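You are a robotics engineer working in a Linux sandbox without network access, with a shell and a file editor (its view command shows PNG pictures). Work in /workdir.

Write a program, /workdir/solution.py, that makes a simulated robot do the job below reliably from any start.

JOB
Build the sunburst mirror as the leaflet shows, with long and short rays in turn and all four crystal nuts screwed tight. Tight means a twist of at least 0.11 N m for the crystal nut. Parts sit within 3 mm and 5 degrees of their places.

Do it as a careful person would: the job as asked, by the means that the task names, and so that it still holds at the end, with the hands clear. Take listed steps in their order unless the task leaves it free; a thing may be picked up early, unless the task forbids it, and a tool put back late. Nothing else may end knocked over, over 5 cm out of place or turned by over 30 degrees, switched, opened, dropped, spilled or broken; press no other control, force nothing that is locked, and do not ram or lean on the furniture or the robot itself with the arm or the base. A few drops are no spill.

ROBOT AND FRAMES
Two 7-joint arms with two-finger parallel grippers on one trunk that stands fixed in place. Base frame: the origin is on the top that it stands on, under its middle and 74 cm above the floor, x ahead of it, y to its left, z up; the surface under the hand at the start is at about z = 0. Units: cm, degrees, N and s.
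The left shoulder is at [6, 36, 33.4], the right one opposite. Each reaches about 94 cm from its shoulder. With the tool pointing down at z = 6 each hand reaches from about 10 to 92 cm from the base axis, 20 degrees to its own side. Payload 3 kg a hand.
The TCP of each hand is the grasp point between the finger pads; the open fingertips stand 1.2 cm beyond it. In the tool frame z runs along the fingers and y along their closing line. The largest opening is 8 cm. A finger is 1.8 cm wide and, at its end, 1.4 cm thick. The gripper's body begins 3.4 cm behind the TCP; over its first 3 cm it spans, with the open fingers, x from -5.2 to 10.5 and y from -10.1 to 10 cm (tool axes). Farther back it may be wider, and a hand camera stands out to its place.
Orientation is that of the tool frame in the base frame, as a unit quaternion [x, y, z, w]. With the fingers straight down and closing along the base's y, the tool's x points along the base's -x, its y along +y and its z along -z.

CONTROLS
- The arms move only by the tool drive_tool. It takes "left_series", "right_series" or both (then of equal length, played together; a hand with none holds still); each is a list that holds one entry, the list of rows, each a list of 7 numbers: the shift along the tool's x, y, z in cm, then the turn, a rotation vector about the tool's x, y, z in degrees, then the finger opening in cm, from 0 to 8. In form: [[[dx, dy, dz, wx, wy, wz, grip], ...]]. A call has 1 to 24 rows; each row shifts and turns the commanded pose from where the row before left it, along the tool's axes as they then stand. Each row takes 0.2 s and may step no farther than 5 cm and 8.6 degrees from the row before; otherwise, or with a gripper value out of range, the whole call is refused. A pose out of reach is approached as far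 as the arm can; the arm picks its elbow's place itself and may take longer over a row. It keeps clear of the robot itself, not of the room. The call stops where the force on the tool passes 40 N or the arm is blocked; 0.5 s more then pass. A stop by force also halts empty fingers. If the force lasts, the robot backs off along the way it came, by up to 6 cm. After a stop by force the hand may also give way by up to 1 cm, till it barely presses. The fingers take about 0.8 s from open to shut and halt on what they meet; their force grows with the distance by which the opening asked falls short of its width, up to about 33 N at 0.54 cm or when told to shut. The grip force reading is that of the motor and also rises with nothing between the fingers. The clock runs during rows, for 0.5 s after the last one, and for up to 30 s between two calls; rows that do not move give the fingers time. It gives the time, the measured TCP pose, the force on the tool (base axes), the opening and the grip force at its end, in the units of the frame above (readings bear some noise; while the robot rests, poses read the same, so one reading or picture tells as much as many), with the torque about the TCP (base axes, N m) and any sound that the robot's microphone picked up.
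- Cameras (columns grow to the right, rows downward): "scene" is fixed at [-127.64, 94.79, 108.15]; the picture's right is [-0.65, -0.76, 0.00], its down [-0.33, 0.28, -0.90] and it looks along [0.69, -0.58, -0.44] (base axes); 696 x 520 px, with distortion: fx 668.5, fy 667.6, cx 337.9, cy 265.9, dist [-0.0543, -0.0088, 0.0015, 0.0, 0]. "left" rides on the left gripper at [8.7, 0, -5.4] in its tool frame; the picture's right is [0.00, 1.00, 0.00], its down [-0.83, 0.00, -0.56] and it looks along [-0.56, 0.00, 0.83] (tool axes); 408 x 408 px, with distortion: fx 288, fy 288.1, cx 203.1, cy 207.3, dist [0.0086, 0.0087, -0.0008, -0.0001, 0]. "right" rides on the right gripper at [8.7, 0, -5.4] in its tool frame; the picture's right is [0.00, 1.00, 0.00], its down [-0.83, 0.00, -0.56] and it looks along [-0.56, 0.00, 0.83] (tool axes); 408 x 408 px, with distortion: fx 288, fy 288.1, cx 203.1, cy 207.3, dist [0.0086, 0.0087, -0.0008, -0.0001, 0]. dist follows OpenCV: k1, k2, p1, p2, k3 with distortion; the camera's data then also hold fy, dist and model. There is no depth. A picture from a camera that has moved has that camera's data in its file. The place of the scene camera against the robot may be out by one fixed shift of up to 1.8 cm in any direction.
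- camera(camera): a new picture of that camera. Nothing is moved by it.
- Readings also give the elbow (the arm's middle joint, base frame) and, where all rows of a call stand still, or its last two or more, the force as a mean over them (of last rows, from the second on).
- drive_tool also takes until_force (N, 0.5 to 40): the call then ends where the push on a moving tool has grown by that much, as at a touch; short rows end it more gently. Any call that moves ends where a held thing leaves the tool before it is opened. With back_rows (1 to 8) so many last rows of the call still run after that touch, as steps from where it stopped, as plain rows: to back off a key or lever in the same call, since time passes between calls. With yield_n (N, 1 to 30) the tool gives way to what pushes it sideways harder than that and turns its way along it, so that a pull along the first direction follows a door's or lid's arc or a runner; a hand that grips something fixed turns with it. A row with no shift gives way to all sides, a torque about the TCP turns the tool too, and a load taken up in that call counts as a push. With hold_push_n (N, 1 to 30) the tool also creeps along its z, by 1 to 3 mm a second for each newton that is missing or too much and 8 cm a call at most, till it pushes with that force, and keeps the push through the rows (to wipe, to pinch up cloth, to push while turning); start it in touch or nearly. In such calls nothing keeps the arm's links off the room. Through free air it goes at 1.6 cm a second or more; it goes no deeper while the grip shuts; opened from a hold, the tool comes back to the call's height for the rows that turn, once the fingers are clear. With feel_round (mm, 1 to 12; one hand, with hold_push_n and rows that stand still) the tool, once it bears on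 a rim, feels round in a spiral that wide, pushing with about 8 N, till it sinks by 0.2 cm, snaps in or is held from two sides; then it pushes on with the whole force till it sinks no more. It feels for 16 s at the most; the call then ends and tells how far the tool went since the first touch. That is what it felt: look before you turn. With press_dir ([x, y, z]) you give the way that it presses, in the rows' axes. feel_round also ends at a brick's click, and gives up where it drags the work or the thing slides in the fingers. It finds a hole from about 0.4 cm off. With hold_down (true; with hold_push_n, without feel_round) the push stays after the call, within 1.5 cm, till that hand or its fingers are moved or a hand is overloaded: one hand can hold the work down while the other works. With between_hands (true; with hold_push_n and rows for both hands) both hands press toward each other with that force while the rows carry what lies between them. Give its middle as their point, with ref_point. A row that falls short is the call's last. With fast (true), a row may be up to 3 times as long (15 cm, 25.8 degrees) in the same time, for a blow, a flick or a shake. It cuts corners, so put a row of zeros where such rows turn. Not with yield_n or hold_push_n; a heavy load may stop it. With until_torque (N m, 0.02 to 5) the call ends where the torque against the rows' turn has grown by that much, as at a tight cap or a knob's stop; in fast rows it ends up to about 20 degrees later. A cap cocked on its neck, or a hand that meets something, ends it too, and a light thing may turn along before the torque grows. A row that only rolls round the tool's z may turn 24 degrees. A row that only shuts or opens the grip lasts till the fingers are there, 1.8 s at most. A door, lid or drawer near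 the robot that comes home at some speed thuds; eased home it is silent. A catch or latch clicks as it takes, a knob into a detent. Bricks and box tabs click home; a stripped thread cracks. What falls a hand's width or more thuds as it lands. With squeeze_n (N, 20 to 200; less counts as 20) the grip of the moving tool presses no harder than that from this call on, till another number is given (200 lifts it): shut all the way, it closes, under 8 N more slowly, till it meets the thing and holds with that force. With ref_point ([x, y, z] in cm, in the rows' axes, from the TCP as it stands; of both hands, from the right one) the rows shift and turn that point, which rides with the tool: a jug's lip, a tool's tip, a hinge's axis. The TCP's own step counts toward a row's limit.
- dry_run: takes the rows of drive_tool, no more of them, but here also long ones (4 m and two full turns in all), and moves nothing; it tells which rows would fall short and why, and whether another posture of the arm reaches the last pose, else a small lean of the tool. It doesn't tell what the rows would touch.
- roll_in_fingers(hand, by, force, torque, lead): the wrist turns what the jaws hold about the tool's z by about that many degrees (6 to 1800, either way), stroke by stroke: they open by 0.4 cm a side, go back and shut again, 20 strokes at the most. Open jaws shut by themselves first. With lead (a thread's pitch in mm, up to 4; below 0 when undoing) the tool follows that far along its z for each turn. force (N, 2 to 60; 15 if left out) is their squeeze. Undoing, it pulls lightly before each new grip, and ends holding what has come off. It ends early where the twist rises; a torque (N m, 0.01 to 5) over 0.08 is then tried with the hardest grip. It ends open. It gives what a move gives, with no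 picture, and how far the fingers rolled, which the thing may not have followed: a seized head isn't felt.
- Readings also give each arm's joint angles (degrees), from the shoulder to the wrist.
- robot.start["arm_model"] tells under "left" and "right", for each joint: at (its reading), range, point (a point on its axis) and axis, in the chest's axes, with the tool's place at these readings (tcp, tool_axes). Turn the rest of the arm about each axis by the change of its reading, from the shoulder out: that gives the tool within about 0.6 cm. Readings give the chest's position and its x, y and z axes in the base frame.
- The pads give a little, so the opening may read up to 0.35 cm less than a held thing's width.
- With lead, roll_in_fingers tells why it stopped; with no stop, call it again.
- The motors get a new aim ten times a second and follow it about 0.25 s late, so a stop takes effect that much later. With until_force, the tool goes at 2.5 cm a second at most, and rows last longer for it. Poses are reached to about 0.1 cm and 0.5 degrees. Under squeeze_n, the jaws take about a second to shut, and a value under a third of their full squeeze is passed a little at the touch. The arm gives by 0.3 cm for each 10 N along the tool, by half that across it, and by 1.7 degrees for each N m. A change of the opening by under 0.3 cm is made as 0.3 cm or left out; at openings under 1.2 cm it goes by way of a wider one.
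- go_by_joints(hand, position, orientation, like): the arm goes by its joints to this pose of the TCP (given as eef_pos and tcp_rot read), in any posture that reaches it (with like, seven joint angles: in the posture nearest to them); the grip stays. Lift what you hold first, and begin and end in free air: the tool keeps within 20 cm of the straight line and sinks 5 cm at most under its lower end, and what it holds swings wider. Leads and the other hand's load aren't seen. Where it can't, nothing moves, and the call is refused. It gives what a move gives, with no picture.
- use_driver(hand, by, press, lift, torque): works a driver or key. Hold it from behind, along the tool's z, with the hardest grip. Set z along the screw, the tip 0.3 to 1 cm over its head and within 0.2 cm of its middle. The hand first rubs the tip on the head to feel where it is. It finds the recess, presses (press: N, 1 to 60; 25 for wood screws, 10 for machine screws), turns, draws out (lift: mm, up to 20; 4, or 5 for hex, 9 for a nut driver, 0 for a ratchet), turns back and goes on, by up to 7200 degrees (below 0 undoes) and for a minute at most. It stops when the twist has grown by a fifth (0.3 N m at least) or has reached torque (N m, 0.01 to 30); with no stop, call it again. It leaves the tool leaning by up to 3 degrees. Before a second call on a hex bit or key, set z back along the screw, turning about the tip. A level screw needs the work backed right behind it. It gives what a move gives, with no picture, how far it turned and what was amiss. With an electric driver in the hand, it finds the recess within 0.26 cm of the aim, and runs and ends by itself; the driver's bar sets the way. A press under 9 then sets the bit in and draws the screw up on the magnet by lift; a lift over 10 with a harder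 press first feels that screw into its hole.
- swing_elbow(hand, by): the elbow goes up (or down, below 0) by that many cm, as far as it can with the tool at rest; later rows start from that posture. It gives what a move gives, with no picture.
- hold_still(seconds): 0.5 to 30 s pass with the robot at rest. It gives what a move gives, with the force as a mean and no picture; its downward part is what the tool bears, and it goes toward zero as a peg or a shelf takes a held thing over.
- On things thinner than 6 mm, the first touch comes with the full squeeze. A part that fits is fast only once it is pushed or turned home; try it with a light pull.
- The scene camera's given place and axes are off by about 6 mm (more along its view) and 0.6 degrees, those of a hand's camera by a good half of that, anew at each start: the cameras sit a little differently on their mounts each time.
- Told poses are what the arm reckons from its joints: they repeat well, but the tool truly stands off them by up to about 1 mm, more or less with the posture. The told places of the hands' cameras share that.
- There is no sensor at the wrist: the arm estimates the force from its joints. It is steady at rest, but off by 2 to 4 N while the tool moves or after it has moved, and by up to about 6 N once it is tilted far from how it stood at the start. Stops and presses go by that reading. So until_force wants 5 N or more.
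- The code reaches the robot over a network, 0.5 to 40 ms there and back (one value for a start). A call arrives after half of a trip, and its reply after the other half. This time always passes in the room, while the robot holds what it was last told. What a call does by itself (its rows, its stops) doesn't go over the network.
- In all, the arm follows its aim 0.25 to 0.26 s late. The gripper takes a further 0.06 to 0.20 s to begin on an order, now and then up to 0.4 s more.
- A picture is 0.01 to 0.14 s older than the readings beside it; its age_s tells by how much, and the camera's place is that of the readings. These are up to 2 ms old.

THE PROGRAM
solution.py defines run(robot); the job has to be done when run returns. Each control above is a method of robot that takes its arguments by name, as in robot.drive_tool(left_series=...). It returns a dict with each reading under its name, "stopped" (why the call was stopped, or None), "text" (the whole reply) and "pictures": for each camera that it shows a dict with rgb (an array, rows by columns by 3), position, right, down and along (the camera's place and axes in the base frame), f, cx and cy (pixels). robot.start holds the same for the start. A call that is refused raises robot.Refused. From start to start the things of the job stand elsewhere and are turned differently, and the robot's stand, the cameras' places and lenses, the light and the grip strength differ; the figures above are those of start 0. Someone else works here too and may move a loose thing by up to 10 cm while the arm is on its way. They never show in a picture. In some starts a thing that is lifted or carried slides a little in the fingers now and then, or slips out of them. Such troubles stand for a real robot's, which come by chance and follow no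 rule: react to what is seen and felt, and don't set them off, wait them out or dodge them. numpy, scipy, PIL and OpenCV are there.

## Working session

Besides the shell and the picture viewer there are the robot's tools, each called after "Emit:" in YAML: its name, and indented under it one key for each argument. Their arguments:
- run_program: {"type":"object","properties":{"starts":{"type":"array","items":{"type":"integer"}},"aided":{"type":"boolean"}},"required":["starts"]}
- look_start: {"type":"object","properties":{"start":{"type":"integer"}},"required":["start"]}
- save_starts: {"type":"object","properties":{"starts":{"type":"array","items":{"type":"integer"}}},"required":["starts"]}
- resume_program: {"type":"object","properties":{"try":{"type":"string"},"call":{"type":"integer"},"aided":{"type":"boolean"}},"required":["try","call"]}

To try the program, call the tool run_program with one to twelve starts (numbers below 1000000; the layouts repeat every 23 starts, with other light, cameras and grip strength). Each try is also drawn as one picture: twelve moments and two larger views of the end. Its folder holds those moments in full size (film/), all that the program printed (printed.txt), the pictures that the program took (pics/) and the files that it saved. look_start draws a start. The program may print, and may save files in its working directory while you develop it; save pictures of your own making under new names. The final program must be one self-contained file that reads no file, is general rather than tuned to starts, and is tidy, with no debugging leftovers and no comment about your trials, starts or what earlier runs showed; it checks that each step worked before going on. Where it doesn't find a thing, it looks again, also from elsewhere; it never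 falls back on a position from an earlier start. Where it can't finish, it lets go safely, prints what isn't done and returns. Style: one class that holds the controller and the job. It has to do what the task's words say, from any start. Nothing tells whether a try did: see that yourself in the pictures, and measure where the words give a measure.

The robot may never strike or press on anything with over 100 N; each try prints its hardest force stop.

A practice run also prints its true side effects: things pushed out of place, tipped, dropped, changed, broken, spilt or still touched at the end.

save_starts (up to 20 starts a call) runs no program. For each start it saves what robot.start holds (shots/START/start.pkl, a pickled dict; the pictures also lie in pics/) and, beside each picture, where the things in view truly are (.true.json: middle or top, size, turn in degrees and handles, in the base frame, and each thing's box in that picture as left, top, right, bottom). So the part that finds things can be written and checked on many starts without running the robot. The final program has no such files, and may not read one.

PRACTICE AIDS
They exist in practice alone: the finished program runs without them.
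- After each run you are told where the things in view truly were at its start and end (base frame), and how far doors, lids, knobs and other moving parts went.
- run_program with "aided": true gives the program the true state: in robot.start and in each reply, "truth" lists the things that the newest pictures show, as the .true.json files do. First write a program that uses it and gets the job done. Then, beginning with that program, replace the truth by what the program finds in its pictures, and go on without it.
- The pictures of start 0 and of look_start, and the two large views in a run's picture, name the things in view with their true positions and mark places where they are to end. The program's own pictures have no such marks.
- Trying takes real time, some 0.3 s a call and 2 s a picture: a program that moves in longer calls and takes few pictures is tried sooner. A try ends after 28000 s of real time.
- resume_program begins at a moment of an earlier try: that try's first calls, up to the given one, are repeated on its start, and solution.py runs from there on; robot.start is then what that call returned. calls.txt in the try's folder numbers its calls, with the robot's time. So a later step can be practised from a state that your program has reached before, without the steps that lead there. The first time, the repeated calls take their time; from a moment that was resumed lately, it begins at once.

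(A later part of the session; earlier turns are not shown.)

```bash
cd /workdir && sed -n 420,800p src/f_job.py
```

```text
    def take_stock(self, views):
        """Forget the loose parts that pictures show to be gone, and find the ones that are missing."""
        everything = self.loose + self.assembly()
        for part in [part for part in self.loose if not part.stray]:
            scores = [presence(view, part, without(everything, part)) for view in views]
            if max((score for score in scores if score is not None), default=1) < 0.4:
                self.loose = without(self.loose, part)
        for kind in filter(self.missing, KIT):
            found = sorted(find_parts(views, kind, self.loose + self.assembly()), key=self.doubt)
            for part in [part for part in found if self.doubt(part) < 0][:self.missing(kind)]:
                self.loose.append(part)
                if self.ground is not None:
                    self.ground[(grown(heights_of([part]), 2) > 0) & (self.ground < 5)] = 0

    def take_strays(self, views, place):
        """Find missing parts that have fallen over, or onto others, around a spot."""
        for kind in KIT:
            for _ in range(self.missing(kind)):
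                points = [point for point in find_landmarks(views, kind, place, self.loose + self.fitted)
                          if not self.ground[map_cells(point)]]
                found = [stray_at(views, kind, point) for point in points[:3 if kind in GEM_AT else 8]]
                for part in found:
                    part.quality -= 0.08 * self.strikes(part) + 0.2 * self.mapped(part) * (kind == "nut")
                self.loose += [part for part in sorted(found, key=lambda part: -part.quality)[:1] if part.quality > 0.6]

    def look_down_on(self, place, height, turn=0.0):
        """A view of a spot from above, or with a turn from its side, or None if the hand can't get there."""
        radius, bearing = polar(self.arm, place)[:2]
        bearing -= 9 * turn / max(radius, 30)
        heights = self.obstacles()
        goals = (from_polar(self.arm, radius + beyond, bearing, height, turn, pitch)
                 for beyond, pitch in itertools.product((5, -1, 11, -7, 17), (25, 10, 35)))
        if not self.approach((True, goal) for goal in goals if self.is_free([goal], heights, 8)):
            return None
        self.set_fingers(8)
        return self.look()

    def turn_to(self, place):
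        """If a spot lies far round the arm's base, go there high up, which spares the elbow, and look around."""
        bearing = np.clip(polar(self.arm, place)[1], -78, 78)
        if (abs(bearing - polar(self.arm, self.hand)[1]) > 40 or self.contorted) and self.rise():
            self.set_fingers(8)
            self.swing_round(36, bearing, 31, 0, 27)
            self.call("hold_still", seconds=0.5)
            self.take_stock([self.look()])

    def search_around(self, place):
        """Look for missing parts around a spot. True if none is missing any more."""
        views, disc_known = [], distance(place, self.disc.pose) > WORK_ROOM
        for height, turn in ((22, 0), (22, 40), (22, -40)):
            view = self.look_down_on(place, height, turn)
            if view is not None:
                views.append(view)
                disc_known |= self.track_disc(view)
                self.take_stock([view])
                if self.all_known():
                    return True
        if not disc_known:
            self.find_disc()
        if views:
            self.take_strays(views, place)
        return self.all_known()

    def search(self, place):
        """Look around a spot, and then all over the table, for parts that are not where they were thought to be."""
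        if self.search_around(place):
            return
        self.find_disc()
        for twist in (0, 40, -40):
            if not self.all_known() and self.rise():
                self.take_stock(self.sweep(twist))
            if self.all_known() or self.search_around(place if twist else self.disc.pose):
                return
        raise RuntimeError(f"a {next(filter(self.missing, KIT))} was not found")

    def track(self, view, part):
        """Measure a loose part that should be close to its known pose. False if it isn't there."""
        if part.stray:
            turns = itertools.product((0, -18, 18) if part.kind == "lying nut" else [0], {part.tip, 0})
            fits = [fit_stray([view], part.kind, part.pose @ pose(0, 0, NUT_FLAT, *turn) @ pose(z=-NUT_FLAT))
                    for turn in turns]
        else:
            starts = find_rays(view, part.kind) if part.kind in GEM_AT else find_round(view, part.kind)
            starts = [pose(*start[:3, 3], yaw_of(start if part.kind in GEM_AT else part.pose))
                      for start in starts if distance(start, part.pose) < 1.5]
            fits = [fit_rough(view, part.kind, start) for start in starts + [part.pose]]
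        fit = max(fits, key=lambda fit: fit.quality)
        if fit.quality < (0.6 if part.stray else 0.7):
            return False
        period, yaw = TURN_PERIOD.get(part.kind, 360), yaw_of(part.pose)
        take_pose(part, fit.pose if part.stray else pose(*fit.pose[:2, 3], 0, yaw + wrap(yaw_of(fit.pose) - yaw, period)))
        if part.kind in GEM_AT:
            part.rolled = roll_of(view, part)
            part.stray |= part.rolled != 0
        return True

    def in_front(self, *kinds):
        """Bodies of the held part and of the fitted ones of some kinds."""
        if self.held:
            self.held.pose = self.hand @ self.held.grip
        return placed_solids([part for part in self.assembly() if part.kind in kinds] + [self.held] * bool(self.held))

    def track_disc(self, view):
        """Measure the disc where it should be. False if it isn't there or can't be seen."""
        studs = placed_solids([self.disc])[2:]
        riders = [("stud", [stud_at(angle) for angle in STUD_ANGLES], self.in_front("mirror", "nut"))]
        if any(part and part.kind == "mirror" for part in self.fitted + [self.held]):
            riders += [(kind, [part.seat for part in self.fitted if part.kind == kind],
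                        self.in_front("mirror", "bezel", "nut") + studs) for kind in GEM_AT]
        fit = first_good(fit_edges([view], "disc", levelled(self.disc.pose) @ pose(*shift), (0.3, 0.3, 0.06, 0.1, 0.1, 1.0),
                                   (7, 4, 3, 2, 2), self.in_front(*KIT) + studs, riders)
                         for shift in [(0, 0), *ring(0.4, 0, 6)])
        if fit.quality < 0.6 or fit.quality * fit.count < 24:
            return False
        self.disc.pose = fit.pose
        return True

    def find_disc(self):
        """Look for the disc around its last known place."""
        known = self.disc.pose
        for height, turn in ((22, 0), (30, 30), (30, -30), (38, 0)):
            view = self.look_down_on(known, height, turn)
            for place in find_round(view, "disc") if view else []:
                self.disc.pose = orient_disc(view, pose(*place[:2, 3], 0, yaw_of(known)), self.fitted)
                if self.track_disc(view):
                    return self.take_stock([view])
                self.disc.pose = known
        raise RuntimeError("the backing disc was lost from sight")

    def calibrate_close(self):
        """Calibrate the camera on the bare disc, from all sides that the arm can reach."""
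        views, bearing = [], polar(self.arm, self.disc.pose)[1]
        for yaw, z in ((0, 18), (-70, 9), (0, 6), (70, 9), (150, 7)):
            side = pose(*self.disc.pose[:2, 3], 0, bearing + self.arm.sense * yaw)
            goals = [side @ pose(ahead + z * np.tan(np.radians(pitch)), 0, z, 0, pitch) for ahead in (0, 4, 8)
                     for pitch in ((28, 35) if z > 10 else (0, 12, 24))]
            heights = self.obstacles()
            if self.approach(((True, goal) for goal in goals if self.is_free([goal], heights, 8)), 8):
                views.append(self.look())
        fit = calibrate(views, self.disc.pose, self.mount) if len(views) > 1 else None
        if fit is None or fit.quality < 0.85:
            return False
        self.mount, self.disc.pose = fit.mount, levelled(fit.pose)
        return True

    # -------------------------------------------------------------- handling

    def free_grasps(self, part, heights):
        """Ways to hold a part that nothing hinders, the handiest first, as (cost, the hand's pose in its frame).

        For a stray part it has to do if the fingers get near enough to feel their way down.
        """
        wrist = polar(self.arm, self.hand)[3]
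        options = [(cost + 40 * short + 0.05 * abs(polar(self.arm, part.pose @ grasp)[3] - wrist / 3), short, grasp)
                   for cost, grasp in grasps(part.kind) for short in ((0, 0.5, 1.0, 1.6) if part.stray else [0])]
        for cost, short, grasp in sorted(options, key=lambda option: option[0]):
            path = [part.pose @ grasp @ pose(z=height) for height in np.linspace(short, HOVER, 6)]
            if (not short or tilt_of(grasp) < 25) and self.is_free(path, heights, opening_for(part.kind, grasp)):
                yield cost, grasp

    def grasp_cost(self, kind, place, heights):
        return next(self.free_grasps(new_part(kind, place), heights), (NO_GRASP,))[0]

    def recognise(self, part):
        """Measure the loose part below the hand. False if it has moved and has to be approached anew."""
        before, view = part.pose, self.look()
        if not self.track(view, part):
            self.dismiss(part)
            return False
        return is_near(before, part.pose, 1.5, 25)

    def relocate(self, part):
        self.loose = without(self.loose, part)
        self.search(part.pose)

    def dismiss(self, part):
        """Look anew for a part that was not as it seemed."""
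        self.mirages.append(part)
        self.relocate(part)

    def pick(self, part):
        """Take a loose part and lift it. False if it isn't in the hand."""
        self.turn_to(part.pose)
        if not any(part is other for other in self.loose):
            if not self.all_known():
                self.search(part.pose)
            return False
        if part.kind == "lying nut" and self.effort(part) > CRAMPED and self.free_up(part):
            return False
        options = ((grasp, part.pose @ grasp @ pose(z=HOVER), part.pose @ grasp)
                   for _, grasp in self.free_grasps(part, self.obstacles([part])))
        grasp = self.approach(options, APPROACH_OPENING[part.kind])
        if grasp is None and not self.free_up(part):
            if self.strikes(part) > 1:
                raise RuntimeError(f"a {part.kind} lies where it can't be reached")
            self.dismiss(part)
        if grasp is None or not self.recognise(part) or part.rolled and self.roll_over(part):
            return False
        goal = part.pose @ grasp
        if not self.close_on(part, grasp):
            self.missed += [goal @ pose(z=HOVER)] * part.stray
            self.move(goal @ pose(z=HOVER))
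            self.dismiss(part)
            return False
        self.loose = without(self.loose, part)
        self.held, part.width, part.opening = part, self.width, opening_for(part.kind, grasp)
        part.grip = np.linalg.solve(self.hand, part.pose)
        if part.kind in GEM_AT:
            pitch = Rotation.from_matrix(grasp[:3, :3]).as_euler("ZYX", degrees=True)[1]
            part.grip = pose(*part.grip[:3, 3] * [1, 0, 1], pitch=-pitch)
        elif grasp is RIGHTING_GRASP:
            plan_righting(part)
        else:
            part.grip[:3, :3], part.grip[1, 3] = grasp[:3, :3].T, np.linalg.inv(grasp)[1, 3]
        self.move(self.hand @ pose(z=(3 if part.stray else CARRY) / goal[2, 2]), 1.2)
        return self.still_held()

    def close_on(self, part, grasp):
        """Go down to a part and shut the fingers. If they find no such part there, they open again.

        A stray nut is tried higher up if the fingers have caught something beside it too.
        """
        goal, opening = part.pose @ grasp, opening_for(part.kind, grasp)
        self.opening = opening
        if not self.move(goal @ pose(z=3.4 if part.stray else 2.2)):
            return False
        if not self.lower(goal):
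            if not part.stray or not is_near(self.hand, goal, 1.2, 5):
                return False
            self.move(raised(self.hand, 0.1))
        while True:
            self.set_fingers(0)
            caught = self.width
            if any(least < caught < most for least, most in HELD_WIDTHS[part.kind]):
                return True
            self.set_fingers(opening)
            if not (part.stray and caught > 2 and self.hand[2, 3] < goal[2, 3] + 1.2 and self.move(raised(self.hand, 0.35))):
                return False

    def roll_over(self, ray):
        """Roll a ray that lies the wrong way up by a quarter turn. False if there is no room.

        The inner edge of a fingertip presses on the ray's top close to one side, and follows it round as it tips.
        """
        pivot = levelled(ray.pose) @ pose(2.0, ray.rolled * (0.65 - self.opening / 2), 1.2)
        arc = [pivot @ pose(*carry(pose(roll=-ray.rolled * angle), [0, -ray.rolled * 0.3, 1.3]))
               for angle in range(0, 90, 5)]
        if (ray.pose[2, 3] > 0.4 or not self.is_free([raised(arc[0], 3)] + arc, self.obstacles([ray]), self.opening + 1)
                or not self.approach([(True, raised(arc[0], 2), arc[0], arc[-1])])):
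            return False
        self.move(raised(arc[0], 0.5))
        self.lower(raised(arc[0], -0.3), 0.1)
        pressed = self.hand[2, 3] - arc[0][2, 3] - 0.16
        self.drive([raised(place, pressed) for place in arc], 0.15)
        self.move(raised(self.hand, HOVER - 1))
        self.relocate(ray)
        return True

    def still_held(self):
        """Whether the part is still between the fingers. If not, it is looked for."""
        if not self.slipped:
            return True
        self.held, place = None, self.hand @ self.held.grip
        self.move(raised(self.hand, 4), 2.0)
        self.search(place)
        return False

    def keep_out(self):
        """The cells of the map that the disc needs: its way to the work spot and the room around that."""
        points, start = map_points()[..., :2], self.disc.pose[:2, 3]
        way = self.spot[:2, 3] - start
        along = np.clip((points - start) @ way / max(way @ way, 1e-6), 0, 1)
        reach = WORK_ROOM if self.fitted else PLATE_RADIUS + 2.5
        return ((np.linalg.norm(points - start - along[..., None] * way, axis=-1) < reach)
                | (np.linalg.norm(points - self.spot[:2, 3], axis=-1) < WORK_ROOM))

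    def parking_places(self, shun):
        """Free poses on the table for the held part from which it is easy to take again, the nearest first."""
        part, heights, here = self.held, self.obstacles(), self.hand
        room, roomy = room_around((heights > 0) | self.keep_out() | shun), grown(heights, 3.0 if part.rolled else 0.75)
        beneath = levelled(np.linalg.inv(levelled(np.linalg.inv(part.grip))))
        hemmed, options = np.maximum(12 - room_around(self.ground > 5), 0), []
        ahead = -yaw_of(beneath) if part.kind == "lying nut" else 0
        for radius, bearing, turn in itertools.product(range(34, 70, 2), range(-100, 101, 2), range(-50, 51, 25)):
            hand = from_polar(self.arm, radius, bearing, 0, ahead + turn)
            options.append((distance(hand, here) + 0.5 * distance(hand, self.spot) + 0.05 * abs(turn)
                            + 2 * hemmed[map_cells(hand[:3, 3])], hand))
        offered = [part.pose]
        for _, hand in sorted(options, key=lambda option: option[0]):
            place = hand @ beneath
            goal = place @ np.linalg.inv(part.grip)
            if (room[map_cells(carry(place, underside(part.kind)))].min() > 2.0
                    and all(distance(place, other) > 4 for other in offered)
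                    and self.is_free([goal, raised(goal, HOVER)], roomy, part.opening) and is_handy(self.arm, goal)
                    and self.grasp_cost(part.kind, place, roomy) < 10):
                offered.append(place)
                yield place

    def park(self, shun=False):
        """Put the held part down on a free spot of the table."""
        part = self.held
        place = self.approach((place, *(raised(place, height) @ np.linalg.inv(part.grip) for height in (CARRY, 0, 9)))
                              for place in self.parking_places(shun))
        if not self.still_held():
            return
        if place is None:
            self.set_down()
            return self.search(self.hand)
        if not part.rolled and abs(part.tip) < 20 and self.measure_held(self.look()):
            self.move(raised(place, CARRY) @ np.linalg.inv(part.grip))
        self.lower(raised(place, -0.03) @ np.linalg.inv(part.grip), 0.25)
        if self.still_held():
            part.pose, part.stray = place, part.rolled != 0 or part.kind == "lying nut"
            self.loose.append(part)
            self.release()

    def set_down(self):
        """Lower the held part right where it is until it touches, and let go."""
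        self.lower(raised(self.hand, -self.hand[2, 3]))
        self.release()

    def release(self):
        part, self.held = self.held, None
        self.set_fingers(part.opening)
        self.move(raised(self.hand, HOVER - 1), 2.5)

    def measure_held(self, view):
        """Measure how the part sits in the fingers, where it may have slid. False if it can't be made out."""
        part = self.held
        guesses = [(0, 0.06, 1), (0, 0.3, 1), (0, 0.1, 6), (0.4, 0.3, 3), (-0.4, 0.3, 3)]
        if part.kind.endswith("nut"):
            guesses = [(shift, 0.04, 0.5) for shift in (0, 0.3, -0.3)]
        fit = first_good(fit_edges([view], part.kind, view.hand @ pose(x=shift) @ part.grip, (0.3, 0.3, slid, tipped, tipped, 2),
                                   (10, 6, 4, 2.5, 2)) for shift, slid, tipped in guesses)
        if fit.quality < 0.6:
            return False
        part.grip = np.linalg.solve(view.hand, fit.pose)
        return True

    def free_up(self, part, *waiting):
        """For a part that can't be gripped, move a neighbour away or draw the part out. False if neither helps."""
        neighbours = [other for other in without(self.loose, part) if runs_into(footprint(part), other, 3)]
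        if self.effort(part) >= NO_GRASP and any(self.free_grasps(part, self.obstacles([part] + neighbours))):
            if self.clear_away(neighbours, footprint(part), part, *waiting):
                return True
        if part.kind not in (*GEM_AT, "lying nut"):
            return False
        plans = sorted(itertools.islice(self.drags(part), 10), key=lambda plan: len(plan[3]))
        for touch, shift, swept, blockers in plans[:3] if waiting else plans:
            if self.clear_away(blockers, swept, part, *waiting) if blockers else self.draw_out(part, touch, shift):
                return True
        return not waiting and any(self.draw_out(part, touch, shift) for touch, shift, _, _ in plans)

    def clear_away(self, parts, points, *waiting):
        """Take a step toward moving parts away from some points. False if that can't be done."""
        if len(without(parts, *waiting)) < len(parts):
            return False
        part = min(parts, key=self.effort)
        if self.effort(part) >= NO_GRASP:
            return self.free_up(part, *waiting)
        zone = np.zeros(MAP_SHAPE)
        zone[map_cells(points[points[:, 2] < 4])] = 1
        if self.pick(part):
            self.park(grown(zone, 3) > 0)
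        return True

    def fingertip_touches(self, part, heights):
        """Poses of the shut hand that can draw a ray or a lying nut along, the best first, as (pose, only pulls).

        The fingertip presses on the part's top; that of a steeply leaning hand does better behind a ray's edge.
        """
        if part.kind in GEM_AT:
            tops = [(8 * abs(x - 2.3), (x, 0, RAY_TOP - 0.4)) for x in (2.3, 3.6, 0.9, -0.6)]
            hooks = (GEM_AT[part.kind] - 1.6, 0, 0.65), (3.0, -2.4, 0.45), (RAY_END + 0.85, 0, 0.7), (3.0, 2.4, 0.45)
            pitches = 10, -10, 22, -20, 32, 42, 50
        else:
            tops, hooks, pitches = [(0, (0, 0, 2 * NUT_FLAT - 0.4))], (), (0, 10, -10, 22, -20, 32)
        touches = []
        for pitch, turn in itertools.product(pitches, (0, -20, 20, -40, 40, -65, 65)):
            yaw = polar(self.arm, part.pose @ pose(x=3))[1] + turn
```

```bash
cd /workdir && sed -n 800,1160p src/f_job.py
```

```text
            yaw = polar(self.arm, part.pose @ pose(x=3))[1] + turn
            spots = [(cost + 60 * (pitch > 32), top, False) for cost, top in tops]
            if hooks and pitch >= 32:
                across = yaw - yaw_of(part.pose)
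                spots.append((0.5 * abs(wrap(across, 90)), hooks[round(across / 90) % 4], True))
            for cost, spot, pulls in spots:
                touch = pose(*carry(part.pose, spot), yaw, pitch) @ pose(-0.9 * np.sign(pitch), 0, 1.2)
                if (self.is_free([touch @ pose(z=height) for height in np.linspace(0.4, HOVER, 6)], heights, 0)
                        and not self.was_missed(touch @ pose(z=HOVER))):
                    touches.append((cost + abs(pitch) + 0.15 * abs(turn), touch, pulls))
        return [option[1:] for option in sorted(touches, key=lambda option: option[0])]

    def drags(self, part):
        """Ways to draw a part to where it is easy to grip, or else out into the open, the shortest first.

        Each is the touch, the shift, the points that part and hand pass, and the loose parts in their way.
        """
        fixed, others = self.obstacles(self.loose), without(self.loose, part)
        touches, roomy, options = self.fingertip_touches(part, fixed)[:12], grown(fixed, 0.75), []
        sole = footprint(part) if part.kind in GEM_AT else carry(part.pose, ring(0.7, 0, 8))
        for angle, length in itertools.product(range(0, 360, 15), range(4, 26, 3)):
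            shift = pose(*carry(pose(yaw=angle), [length, 0, 0]))
            swept = np.vstack([sole + shift[:3, 3] * done / length for done in np.arange(2, length + 0.1, 0.5)])
            if (fixed[map_cells(swept)] < swept[:, 2] + 0.3).all():
                options.append((length + 20 * sum(runs_into(swept, other, 1.0) for other in others), shift, swept))
        options.sort(key=lambda option: option[0])
        room = room_around(self.ground > 5)

        def clearance(place):
            return room[map_cells(carry(place, [RAY_GRIP * (part.kind in GEM_AT), 0, 0]))]

        for helps in (lambda place: self.grasp_cost(part.kind, place, roomy) < (28 if part.kind in GEM_AT else 48),
                      lambda place: distance(part.pose, self.arm.base) + 3.5 < distance(place, self.arm.base) < 26,
                      lambda place: clearance(part.pose) + 2.5 < clearance(place) < 14):
            for _, shift, swept in (option for option in options[:80] if touches and helps(option[1] @ part.pose)):
                plans = []
                for touch, pulls in touches:
                    if pulls and levelled(touch)[:3, 0] @ shift[:3, 3] < 0.85 * np.linalg.norm(shift[:3, 3]):
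                        continue
                    borne = touch if part.kind in GEM_AT else raised(touch, 0.4)
                    path = through(touch @ pose(z=HOVER), borne, shift @ borne, shift @ touch @ pose(z=HOVER))
                    points = np.vstack([swept] + [carry(place, hand_points(0)) for place in path])
                    plans.append(([other for other in others if runs_into(points, other, 0.8)], touch, path, points))
                for blockers, touch, path, points in sorted(plans, key=lambda plan: len(plan[0])):
                    if self.is_free(path, fixed, 0):
                        yield touch, shift, points, blockers
                        break

    def draw_out(self, part, touch, shift):
        """Draw a part along with a fingertip. False if the arm can't get there."""
        if not self.approach([(True, touch @ pose(z=HOVER), touch, shift @ touch)], 0):
            return False
        self.missed.append(touch @ pose(z=HOVER))
        touch = np.linalg.solve(part.pose, touch)
        if self.recognise(part):
            touch = part.pose @ touch
            self.move(raised(touch, 1.3), 2.0)
            self.lower(raised(touch, 0.75))
            pressed = not self.lower(touch, 0.1)
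            start = raised(self.hand, -0.1 * pressed)
            self.move(start)
            self.move(shift @ start, 0.4, until_force=15.0)
            part.pose = pose(*(self.hand - touch)[:2, 3]) @ part.pose
            self.move(raised(self.hand, HOVER))
            self.relocate(part)
        return True

    # -------------------------------------------------------------- the disc

    def in_the_way(self):
        zone = self.keep_out()
        return [part for part in self.loose if zone[map_cells(footprint(part))].any()]

    def suits(self, place, room, slack=0.0):
        return (WORK_RADIUS[0] - slack <= distance(place, self.arm.base) <= WORK_RADIUS[1] + slack
                and room[map_cells(place[:3, 3])] >= WORK_ROOM - slack)

    def choose_spot(self, room):
        """The spot with room for the whole sunburst that takes the least clearing and sliding."""
        start, best = self.disc.pose, (np.inf, None)
        least = min(room[map_cells(start[:3, 3])] - 0.5, WORK_ROOM - 2 if self.fitted else PLATE_RADIUS + 1)
        points = [footprint(part) for part in self.loose]
        for radius, bearing in itertools.product(np.arange(*WORK_RADIUS, 1.5), range(-90, 91, 2)):
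            spot = levelled(from_polar(self.arm, radius + 0.5, bearing, 0))
            way = np.linspace(start[:3, 3], spot[:3, 3], 20)
            if self.suits(spot, room) and room[map_cells(way)].min() >= least:
                gaps = [np.linalg.norm(corners[:, None] - way, axis=-1).min(0) for corners in points]
                cost = (sum(gap[-1] < WORK_ROOM or gap.min() < PLATE_RADIUS + 2.5 for gap in gaps)
                        + 0.05 * distance(start, spot) - 0.3 * min(room[map_cells(spot[:3, 3])], WORK_ROOM + 2))
                best = min(best, (cost, spot), key=lambda option: option[0])
        if best[1] is None:
            raise RuntimeError("there is no room to build the mirror")
        return best[1]

    def slide_disc(self):
        """Pull the disc by a leading stud toward the work spot, with a finger squarely behind the stud."""
        way = self.spot[:3, 3] - levelled(self.disc.pose)[:3, 3]
        heading, heights, options = way / np.linalg.norm(way), self.obstacles(self.assembly()), []
        trailed = 1 - np.exp(-np.linalg.norm(way) / 20)
        for angle, pitch, side, askew in itertools.product(STUD_ANGLES, (0, 12, 22, 32), (90, -90), range(-60, 61, 15)):
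            stud = self.disc.pose @ stud_at(angle)
            lever = (stud[:3, 3] - self.disc.pose[:3, 3]) / STUD_CIRCLE
            lead = lever @ heading
            lever = (1 - trailed) * lever + trailed * heading
            end = self.spot[:3, 3] + STUD_CIRCLE * lever / np.linalg.norm(lever)
            yaw = np.degrees(np.arctan2(way[1], way[0])) + side + askew
            grasp, goal = (pose(*point[:2], STUD_TOP + 0.15, yaw, pitch) for point in (stud[:3, 3], end))
            if lead > 0:
                options.append((abs(askew) + 0.5 * pitch - 60 * lead + 0.1 * abs(polar(self.arm, grasp)[3]),
                                angle, grasp, goal))
        chosen = self.approach((((angle, grasp, goal), grasp @ pose(z=HOVER), grasp, goal)
                                for _, angle, grasp, goal in sorted(options, key=lambda option: option[0])
                                if self.is_free(straight(goal, grasp) + [grasp @ pose(z=HOVER)], heights, 2.0)),
                               APPROACH_OPENING["disc"])
        if chosen is None:
            raise RuntimeError("the disc can't be slid to where there is room")
        if not self.track_disc(self.look()):
            return
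        angle, grasp, goal = chosen
        grasp[:2, 3] = (self.disc.pose @ stud_at(angle))[:2, 3]
        if self.move(grasp @ pose(z=2)) and self.lower(grasp):
            self.set_fingers(0)
            if self.width > 0.2:
                arrived = self.haul(raised(goal, 0.1))
                self.disc.pose = pose(*(self.hand - grasp)[:2, 3]) @ self.disc.pose
                if not arrived:
                    self.ground[map_cells(self.disc.pose[:3, 3] + heading * (PLATE_RADIUS + 1))] = 1
            self.set_fingers(APPROACH_OPENING["disc"])
        self.move(self.hand @ pose(z=HOVER))

    def place_disc(self):
        """See to it that the disc stands within reach, with room for its rays."""
        for _ in range(40):
            room = room_around(self.ground > 0)
            if not self.all_known():
                self.search(self.hand)
            if self.suits(self.disc.pose, room, 1.3):
                self.spot = levelled(self.disc.pose)
            elif self.spot is None or not self.suits(self.spot, room):
                self.spot = self.choose_spot(room)
            blockers = self.in_the_way()
            if blockers:
                if self.pick(min(blockers, key=self.effort)):
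                    self.park()
            elif distance(self.spot, self.disc.pose) > 0.01:
                self.slide_disc()
                self.find_disc()
            else:
                return
        raise RuntimeError("no room could be made for the mirror")

    def effort(self, part):
        """How awkward it is to fetch a loose part."""
        return next(self.free_grasps(part, self.obstacles([part])), (NO_GRASP,))[0] + 0.2 * distance(part.pose, self.hand)

    # -------------------------------------------------------------- building

    def free_seats(self):
        """The free seats for the held part that the hand has room at, the handiest first."""
        part, heights = self.held, self.obstacles(self.assembly())
        wrist, options = polar(self.arm, self.hand)[3], []
        for seat in seats(part.kind):
            goal = self.above(seat, 0)
            if any(other.kind == part.kind and distance(other.seat, seat) < 1 for other in self.fitted):
                continue
            if part.kind == "mirror" and min(distance(goal, self.disc.pose @ stud_at(a)) for a in STUD_ANGLES) < 3.6:
                continue
            if self.is_free([goal, raised(goal, 4)], heights, APPROACH_OPENING[part.kind]):
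                options.append((abs(polar(self.arm, goal)[3] - wrist / 2), seat))
        return [seat for _, seat in sorted(options, key=lambda option: option[0])]

    def above(self, seat, height):
        """The hand's pose that holds its part so high above a seat."""
        return raised(self.disc.pose @ seat, height) @ np.linalg.inv(self.held.grip)

    def line_up(self, seat, height, tolerance):
        """Steer the held part by sight until it stands right above its seat. False if that fails."""
        for _ in range(4):
            view = self.look()
            if not (self.measure_held(view) and self.track_disc(view)):
                return False
            miss = offset(raised(self.disc.pose @ seat, height), self.hand @ self.held.grip)
            if np.linalg.norm(miss[:2]) < tolerance and abs(miss[2]) < 0.3 and np.linalg.norm(miss[3:]) < 1.5:
                return True
            self.move(self.above(seat, height), 1.5)
            tolerance += 0.05
        return False

    def sink(self, seat):
        """Lower the lined-up part onto its seat, feeling for the way in if it hangs. False if it doesn't get there."""
        part = self.held
        rest, slack = THREAD_LENGTH if part.kind == "nut" else 0, SEAT_SLACK[part.kind]

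        def is_down():
            return offset(self.disc.pose @ seat, self.hand @ part.grip)[2] - rest < slack

        stops = [self.above(seat, rest - 0.08)]
        if part.kind in GEM_AT:
            stops[:0] = self.above(seat @ HUB_CLEARANCE, 1.1), self.above(seat, 0.95)
        self.drive(through(self.hand, *stops, step=0.08), 0.17, until_force=7.0)
        if not (is_down() or self.slipped):
            self.drive([self.hand], rests=4, hold_push_n=6.0, feel_round=2.5,
                       press_dir=(-(self.hand @ HAND_TO_TOOL)[2, :3]).tolist())
            slack += 0.03
        return is_down() and not self.slipped and (part.kind == "nut" or self.is_seated(self.look(), part.kind, seat))

    def turn_nut(self, nut, turns):
        """Turn the nut between the fingers, by some turns at the most. True as soon as it holds the twist."""
        station = self.hand
        for _ in range(turns):
            self.call("roll_in_fingers", hand=self.side, by=360.0, force=15.0, torque=TWIST, lead=10 * THREAD_PITCH)
            self.opening = APPROACH_OPENING["nut"]
            nut.turned += abs(self.reading["fingers rolled"])
            if self.reading["stopped"]:
                return "twist" in self.reading["stopped"]
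            self.move(pose(*station[:2, 3], self.nut_station(nut)[2, 3], yaw_of(self.hand)))
        return False

    def nut_station(self, nut):
        """Where the hand stands to turn a nut on its stud, with the fingertips above the bezel."""
        return raised(self.disc.pose @ nut.seat, NUT_GRIP + max(0.1, THREAD_LENGTH - THREAD_PITCH * nut.turned / 360))

    def tighten(self, nut):
        """Turn a nut until it holds the twist. True if it did so without having moved."""
        bearing, heights = polar(self.arm, self.nut_station(nut))[1], self.obstacles(self.assembly())
        goals = [pose(*self.nut_station(nut)[:3, 3], bearing + self.arm.sense * turn) for turn in (0, 45, -45, 90)]
        if not self.approach(((True, raised(goal, 3), goal) for goal in goals
                              if self.is_free([goal], heights, APPROACH_OPENING["nut"])), APPROACH_OPENING["nut"]):
            return False
        if not self.track_disc(self.look()):
            self.find_disc()
            return False
        goal, before = pose(*self.nut_station(nut)[:3, 3], yaw_of(self.hand)), nut.turned
        holds = self.move(raised(goal, 2.5)) and self.lower(goal) and self.turn_nut(nut, 3)
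        self.move(raised(self.hand, 3), 2.5)
        return holds and nut.turned - before < 40

    def tighten_nuts(self):
        """Go over the nuts crosswise until all four, one after the other, hold the twist without moving."""
        nuts = sorted((part for part in self.fitted if part.kind == "nut"), key=lambda nut: yaw_of(nut.seat))
        in_a_row = 0
        for nut in [nuts[index] for index in (0, 2, 1, 3)] * 6:
            in_a_row = in_a_row + 1 if self.tighten(nut) else 0
            if in_a_row == len(nuts):
                return
        raise RuntimeError("the nuts would not get tight")

    def put_in(self):
        """Put the held part on its seat and check that it sits there."""
        part = self.held
        if not holds_well(part):
            return self.park()
        if part.kind in GEM_AT:
            outsides, high, close, aside = (2.5, 0), 1.8, 1.55, HUB_CLEARANCE
        else:
            outsides, high = (0,), STUD_TOP + 1.0 - seats(part.kind)[0][2, 3]
            close, aside = high - 0.55, np.eye(4)
        entries = [(seat, seat @ pose(x=outside)) for seat in self.free_seats() for outside in outsides]
        chosen = self.approach(((seat, entry), self.above(entry, high), self.above(seat, 0), self.above(seat, HOVER))
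                               for seat, entry in entries)
        if not self.still_held():
            return
        if chosen is None:
            return self.park()
        seat, entry = chosen
        if self.line_up(entry, high, 0.4):
            for _ in range(2):
                self.move(self.above(seat @ aside, close), 1.5)
                if self.slipped or not self.line_up(seat @ aside, close, 0.12):
                    break
                if self.sink(seat):
                    part.seat, part.turned = seat, 0
                    self.fitted.append(part)
                    if part.kind == "nut":
                        self.turn_nut(part, LOOSE_TURNS)
                    self.release()
                    return self.check_seated(part)
            if not self.slipped:
                self.move(raised(self.hand, high + 1 - offset(self.disc.pose @ seat, self.hand @ part.grip)[2]), 1.0)
        if self.still_held():
            self.park()
        self.find_disc()

    def is_seated(self, view, kind, seat):
        """Whether a picture shows a part on its seat."""
        hub = carry(self.disc.pose, prism(((HUB_RADIUS, 0), (HUB_RADIUS, HUB_TOP))))
        fit = fit_edges([view], kind, self.disc.pose @ seat, (0.3, 0.3, 0.03, 0.2, 0.2, 3), (7, 4, 2.5, 2),
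                        [hub] if kind in GEM_AT else ())
        return fit.quality > 0.55 and distance(fit.pose, self.disc.pose @ seat) < 0.27

    def check_seated(self, part):
        view = self.look()
        if not (self.track_disc(view) and self.is_seated(view, part.kind, part.seat)):
            self.inspect([part])

    def inspect(self, parts):
        """Look at fitted parts from above. Those that aren't on their seats count as loose again, and are looked for."""
        for height, turn in ((18, 0), (18, 40), (18, -40), (24, 0)):
            view = self.look_down_on(self.disc.pose, height, turn)
            if view is not None and self.track_disc(view):
                parts = [part for part in parts if not self.is_seated(view, part.kind, part.seat)]
            else:
                self.find_disc()
            if not parts:
                return True
        self.fitted = without(self.fitted, *parts)
        self.search(self.disc.pose)
        return False

    def add(self, kind):
        """Take a step toward bringing a part of a kind to its place. Stray parts are cleared up first."""
        if kind in GEM_AT:
            self.place_disc()
        if not self.all_known():
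            self.search(self.hand)
        parts = [part for part in self.loose if part.stray] or [part for part in self.loose if part.kind == kind]
        if self.pick(min(parts, key=self.effort)):
            self.put_in()

    def lacking(self):
        """The kinds of parts that are still to be put in, in the leaflet's order."""
        return [kind for kind, count in KIT.items() if sum(part.kind == kind for part in self.fitted) < count]

    def build(self):
        self.choose_arm()
        self.survey()
        self.calibrate_close()
        self.place_disc()
        self.calibrate_close()
        in_vain = 0
        while self.lacking():
            kind, count = self.lacking()[0], len(self.fitted)
            if in_vain > 20:
                raise RuntimeError(f"a {kind} would not go in")
            if kind != "mirror" or self.inspect(self.fitted):
                self.add(kind)
            in_vain = 0 if len(self.fitted) > count else in_vain + 1
        self.tighten_nuts()

    def withdraw(self):
        """Put down what the hand still holds, and lift it clear."""
        if self.held:
            self.set_down()
        if self.ground is not None:
            self.rise()


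def run(robot):
    builder = SunburstBuilder(robot)
    try:
        builder.build()
    except Exception as trouble:
        undone = [f"{kind} fitting" for kind in builder.lacking()] + ["nut tightening"]
        print(f"Stopped: {trouble}. Not done: {', '.join(undone)}.")
    try:
        builder.withdraw()
    except robot.Refused as trouble:
        print(f"The hand could not be lifted clear: {trouble}.")
```

```bash
cd /workdir && cat src/a_geometry.py src/d_map.py src/e_arm.py
```

```text
"""Build the sunburst mirror with one arm and its hand camera.

The arm nearest to the backing disc does the work. It calibrates its camera on
the disc, surveys the table, slides the disc to a spot where the whole sunburst
is within reach, and then follows the leaflet: long rays, short rays, mirror,
bezel, nuts. Every part is looked at before it is taken, in the hand, and after
it has been put in.

Lengths are in cm and angles in degrees. Poses are 4 x 4 matrices. The "hand
frame" has its origin at the TCP, z up the fingers, y along their closing line
and x pointing away from the camera.
"""
import itertools
from types import SimpleNamespace

import cv2
import numpy as np
from scipy import ndimage
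from scipy.spatial import KDTree
from scipy.spatial.transform import Rotation

# ------------------------------------------------------------------ geometry

HAND_TO_TOOL = np.diag([-1.0, 1.0, -1.0, 1.0])


def pose(x=0.0, y=0.0, z=0.0, yaw=0.0, pitch=0.0, roll=0.0):
    matrix = np.eye(4)
    matrix[:3, :3] = Rotation.from_euler("ZYX", [yaw, pitch, roll], degrees=True).as_matrix()
    matrix[:3, 3] = x, y, z
    return matrix


def nudge(step):
    """Pose from a shift and a rotation vector."""
    matrix = np.eye(4)
    matrix[:3, :3] = cv2.Rodrigues(np.radians(np.asarray(step[3:6], float)))[0]
    matrix[:3, 3] = step[:3]
    return matrix


def offset(start, end):
    """Shift and rotation vector that lead from one pose to another, in the first one's axes."""
    matrix = np.linalg.solve(start, end)
    return np.r_[matrix[:3, 3], Rotation.from_matrix(matrix[:3, :3]).as_rotvec(degrees=True)]


def raised(matrix, height):
    return pose(z=height) @ matrix


def levelled(matrix, z=0.0):
    return pose(*matrix[:2, 3], z, yaw_of(matrix))


def carry(matrix, points):
    return np.asarray(points) @ matrix[:3, :3].T + matrix[:3, 3]


def yaw_of(matrix):
    return np.degrees(np.arctan2(matrix[1, 0], matrix[0, 0]))


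def tilt_of(matrix):
    return np.degrees(np.arccos(np.clip(matrix[2, 2], -1, 1)))


def distance(one, other):
    """Horizontal distance between two poses."""
    return np.linalg.norm(one[:2, 3] - other[:2, 3])


def is_near(one, other, length, angle):
    step = offset(one, other)
    return np.linalg.norm(step[:3]) <= length and np.linalg.norm(step[3:]) <= angle


def wrap(angle, period=360.0):
    return (angle + period / 2) % period - period / 2


def ring(radius, z, count=24, x=0.0, y=0.0, phase=0.0):
    angles = np.radians(phase + np.arange(count) * 360 / count)
    return np.stack([x + radius * np.cos(angles), y + radius * np.sin(angles), np.full(count, z)], 1)


def box(xs, ys, zs):
    return np.array(list(itertools.product(xs, ys, zs)), float)


def prism(profile, count=24, x=0.0, y=0.0, phase=0.0):
    """Corners of a turned body, given as (radius, z) pairs."""
    return np.vstack([ring(radius, z, count, x, y, phase) for radius, z in profile])


# ---------------------------------------------------------------- the height map

CELL, TALL = 0.25, 99.0
MAP_CORNER, MAP_SHAPE = np.array([-25.0, -130.0]), (460, 1040)


def map_points(z=0.0):
    rows, columns = np.indices(MAP_SHAPE)
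    return np.stack([MAP_CORNER[0] + rows * CELL, MAP_CORNER[1] + columns * CELL, np.full(MAP_SHAPE, z)], -1)


def map_cells(points):
    cells = np.clip(np.round((np.asarray(points)[..., :2] - MAP_CORNER) / CELL), 0, np.array(MAP_SHAPE) - 1)
    return cells[..., 0].astype(int), cells[..., 1].astype(int)


def carve_heights(views, parts):
    """Upper bounds on the height of everything but the parts: space is free where the table shows through it.

    Glare hides the colours, so it passes for the table only far from anything unknown.
    """
    masks = []
    for view in views:
        known = covered(view, placed_solids(parts), 6)
        unknown = cv2.medianBlur(np.uint8((view.maps["filled"] > 0.5) & view.clear & ~known), 5)
        glare = (view.image.min(2) > 235) & (cv2.distanceTransform(1 - unknown, cv2.DIST_L2, 5) < 45)
        free = cv2.medianBlur(np.uint8(((view.maps["table"] > 0.3) & ~glare | known) & view.clear), 5)
        _, labels, stats, _ = cv2.connectedComponentsWithStats(free)
        masks.append((free > 0) & (stats[labels, cv2.CC_STAT_AREA] > 2500))
    heights = np.full(MAP_SHAPE, TALL)
    for z in (0, 1, 2, 3, 4, 5, 6, 8, 10, 12, 14, 17, 20):
        unproven = heights == TALL
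        points = map_points(z)[unproven]
        free = np.any([sample(mask, project(view, points)) > 0.9 for view, mask in zip(views, masks)], 0)
        heights[unproven] = np.where(free, z, TALL)
    heights = cv2.morphologyEx(heights, cv2.MORPH_OPEN, np.ones((3, 3), np.uint8))
    for leaflet in find_leaflets(heights):
        heights = lean_leaflet(heights, leaflet)
    return heights


def with_robot(heights, bases):
    """Draw in the robot's mast, which looks like the table, and the bases of its arms."""
    x, y, _ = map_points().transpose(2, 0, 1)
    for base in bases:
        away = np.hypot(x - base[0, 3], y - base[1, 3])
        heights = np.where((away < 11) & (x > base[0, 3] - 2), np.minimum(heights, 2), heights)
        heights[away < 8.25] = 14
        heights[away < 6] = TALL
    heights[np.hypot(np.maximum(x, 0), y) < 5.5] = 10
    heights[np.hypot(np.maximum(x + 2, 0), y) < 3] = TALL
    return heights


def find_leaflets(heights):
    """Poses of the middles of the leaflets' feet: straight edges of their width with bare table before them."""
    taken, half = np.float32(heights > 0), LEAFLET_WIDTH / 2
    span = np.linspace(1 - half, half - 1, 21)
    behind, before = box((0.8, 2.0, 5.0), span, [0]), box((-0.8, -1.6), span, [0])
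    beside = box((1.0, 2.0), (-half - 0.8, half + 0.8), [0])
    border = map_points()[cv2.morphologyEx(taken, cv2.MORPH_GRADIENT, np.ones((2, 2))) > 0]
    border = border[(border[:, 0] > 30) & (border[:, 0] < 65)]
    candidates = []
    for yaw in range(-30, 31, 2):
        inside, ahead, aside = (taken[map_cells(border[:, None] + carry(pose(yaw=yaw), points))].mean(1)
                                for points in (behind, before, beside))
        score = inside - ahead - 0.05 * aside
        candidates += [(score[index], yaw, border[index]) for index in np.flatnonzero(score > 0.88)]
    leaflets = []
    for _, yaw, middle in sorted(candidates, key=lambda candidate: -candidate[0]):
        foot = pose(*middle, yaw)
        if all(distance(foot, other) > half for other in leaflets):
            edge = carry(np.linalg.inv(foot), border)
            edge = edge[(abs(edge[:, 0]) < 1.2) & (abs(edge[:, 1]) < half - 3)]
            slope, depth = np.polyfit(edge[:, 1], edge[:, 0], 1)
            leaflets.append(foot @ pose(x=depth - CELL / 2, yaw=-np.degrees(slope)))
    return leaflets


def lean_leaflet(heights, leaflet):
    """A leaflet leans back, which leaves room above its foot that no view from the front can prove."""
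    depth, side, _ = carry(np.linalg.inv(leaflet), map_points()).transpose(2, 0, 1)
    sheet = (depth > -1) & (depth < 22) & (abs(side) < LEAFLET_WIDTH / 2 + 2) & (heights > 0)
    return np.where(sheet, np.clip(depth * LEAFLET_SLOPE + 0.8, 0, LEAFLET_TOP), heights)


def heights_of(parts, hollow=False):
    """A map of some parts. Mirror and bezel are solid in it, unless their hollows are asked for."""
    heights = np.zeros(MAP_SHAPE)
    for part in parts:
        for corners in placed_solids([part]):
            cells = np.int32(np.stack(map_cells(corners)[::-1], 1))
            left, top, width, height = cv2.boundingRect(cells)
            tops = cv2.fillConvexPoly(np.zeros((height, width)), cv2.convexHull(cells - cells.min(0)), corners[:, 2].max())
            if hollow and part.kind in HOLLOWS:
                radius, depth = HOLLOWS[part.kind]
                cv2.circle(tops, (width // 2, height // 2), int(radius / CELL) - 1, tops.max() - depth, -1)
            window = heights[top:top + height, left:left + width]
            np.maximum(window, tops, out=window)
    return heights


def grown(heights, margin):
    return cv2.dilate(heights, disk(margin / CELL))


def room_around(taken):
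    """For each cell of the map, the distance to the nearest one that is taken."""
    return cv2.distanceTransform(np.uint8(~taken), cv2.DIST_L2, 5) * CELL


# ------------------------------------------------------------------- the arm

WRIST_STRETCH = 17.0    # how much farther than its last joint the hand turns when the elbow helps
WRIST = prism(((9, 17), (9, 28)), 12)


def arm_model(start, side):
    model, chest = start["arm_model"][side], pose(*start["chest position"])
    chest[:3, :3] = np.array(start["chest axes"]).T
    axes = np.array(model["axis"]) @ chest[:3, :3].T
    axes /= np.linalg.norm(axes, axis=1, keepdims=True)
    tool = pose(*model["tcp"])
    tool[:3, :3] = np.array(model["tool_axes"]).T
    points = carry(chest, model["point"])
    return SimpleNamespace(at=np.array(model["at"]), limits=np.array(model["range"]), points=points, axes=axes,
                           hand=chest @ tool @ HAND_TO_TOOL, base=pose(*points[0, :2]), sense=np.sign(axes[0, 2]))


def forward(arm, joints):
    """The hand's pose and the joints' points and axes."""
    turn, shift, points, axes = np.eye(3), np.zeros(3), [], []
    for point, axis, angle in zip(arm.points, arm.axes, np.radians(joints - arm.at)):
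        points.append(turn @ point + shift)
        axes.append(turn @ axis)
        turn = turn @ cv2.Rodrigues(axis * angle)[0]
        shift = points[-1] - turn @ point
    hand = np.eye(4)
    hand[:3, :3], hand[:3, 3] = turn @ arm.hand[:3, :3], turn @ arm.hand[:3, 3] + shift
    return hand, np.array(points), np.array(axes)


def polar(arm, hand):
    """A hand's pose as (radius, bearing, z, yaw against the bearing, pitch, roll) about the arm's base."""
    x, y, z = hand[:3, 3] - arm.base[:3, 3]
    yaw, pitch, roll = Rotation.from_matrix(hand[:3, :3]).as_euler("ZYX", degrees=True)
    bearing, middle = np.degrees(np.arctan2(y, x)), -arm.sense * arm.limits[6].mean()
    return np.array([np.hypot(x, y), bearing, z, middle + wrap(yaw - bearing - middle), pitch, roll])


def from_polar(arm, radius, bearing, z, yaw=0.0, pitch=0.0, roll=0.0):
    return arm.base @ pose(yaw=bearing) @ pose(radius, 0, z, yaw, pitch, roll)


def solve_joints(arm, hand):
    """Joint angles with the elbow upright that bring the hand to a pose, or None."""
    radius, bearing, _, yaw, _, _ = polar(arm, hand)
    joints = np.array([arm.sense * bearing, radius - 20, 0, np.clip(200 - 1.5 * radius, 60, 165), 0, 35,
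                       -arm.sense * yaw])
    for _ in range(25):
        reached, points, axes = forward(arm, joints)
        miss = np.r_[hand[:3, 3] - reached[:3, 3], 20 * cv2.Rodrigues(hand[:3, :3] @ reached[:3, :3].T)[0][:, 0]]
        if np.linalg.norm(miss) < 0.02:
            slack = np.array([-3, -3, 0, -4, -3, -3, WRIST_STRETCH + 1])
            return joints if (abs(joints - arm.limits.mean(1)) <= np.ptp(arm.limits, axis=1) / 2 + slack).all() else None
        slopes = np.vstack([np.cross(axes, reached[:3, 3] - points).T, 20 * axes.T]) * [1, 1, 0, 1, 1, 1, 1]
        step = np.degrees(slopes.T @ np.linalg.solve(slopes @ slopes.T + 0.5 * np.eye(6), miss))
        joints = joints + step * min(1, 25 / abs(step).max())
    return None


def is_handy(arm, hand):
    """Whether the hand can take a pose without the wrist flipping over."""
    joints = solve_joints(arm, hand)
    return joints is not None and abs(joints[4]) < 75


def hand_points(opening):
    """Points on the outside of the hand."""
    fingers = box((-0.9, 0, 0.9), opening / 2 + np.array([0, 0.7, 1.4]), [-1.2])
    shanks = box((-1.0, 1.0), [opening / 2 + 2.6], [2.5])
    return np.vstack([fingers, fingers * [1, -1, 1], shanks, shanks * [1, -1, 1],
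                      box((-3.0, 0, 3.0), np.linspace(-10, 10, 11), (3.5, 9.5)),
                      box((-10.5, -8.5, -6.5), (-2.2, 0, 2.2), (3.5, 8.5)), box([5.2], (-2.2, 0, 2.2), (3.9, 8.5)),
                      ring(5.5, 13, 8)])


def wrist_points(arm, hand):
    """Points in space around the wrist, which stands off from the hand toward the arm's base."""
    outward = (hand[:3, 3] - arm.base[:3, 3]) * [1, 1, 0]
    return carry(hand, WRIST) - 3 * outward / np.linalg.norm(outward)


def underside(kind):
    """Points on the bottom of a part."""
    if kind in GEM_AT:
        return box(np.linspace(RAY_START, GEM_AT[kind] + 0.8, 12), (-0.7, 0.7), [0])
    radius = max(abs(corners[:, 0]).max() for corners in solids(kind))
    return np.vstack([ring(radius, 0, 8 + 4 * round(radius)), ring(radius / 2, 0, 12)])


def footprint(part):
    return carry(part.pose, underside(part.kind))


def runs_into(points, part, margin):
    """Whether some of the points come within a margin of a part that lies on the table."""
    low = points[points[:, 2] < max(corners[:, 2].max() for corners in solids(part.kind)) + 0.3]
    return len(low) > 0 and KDTree(footprint(part)[:, :2]).query(low[:, :2])[0].min() < margin


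def straight(start, end, step=1.0):
    """Poses along a straight move, without its start."""
    change = offset(start, end)
    count = int(max(np.linalg.norm(change[:3]) / step, np.linalg.norm(change[3:]) / (4 * step))) + 1
    return [start @ nudge(change * (index + 1) / count) for index in range(count)]


def through(*stops, step=1.0):
    """Poses along straight moves through stops, without the first."""
    return [place for start, end in zip(stops, stops[1:]) for place in straight(start, end, step)]


def swing(arm, stops):
    """Poses along a move round the arm's base through polar stops, without its start."""
    path = []
    for start, end in zip(stops, stops[1:]):
        size = abs(end - start) * [1, max(start[0], end[0]) / 57, 1, 0.3, 0.3, 0.3]
        if size.max() > 1e-6:
            path += [from_polar(arm, *stop) for stop in np.linspace(start, end, int(np.linalg.norm(size)) + 2)[1:]]
    return path
```

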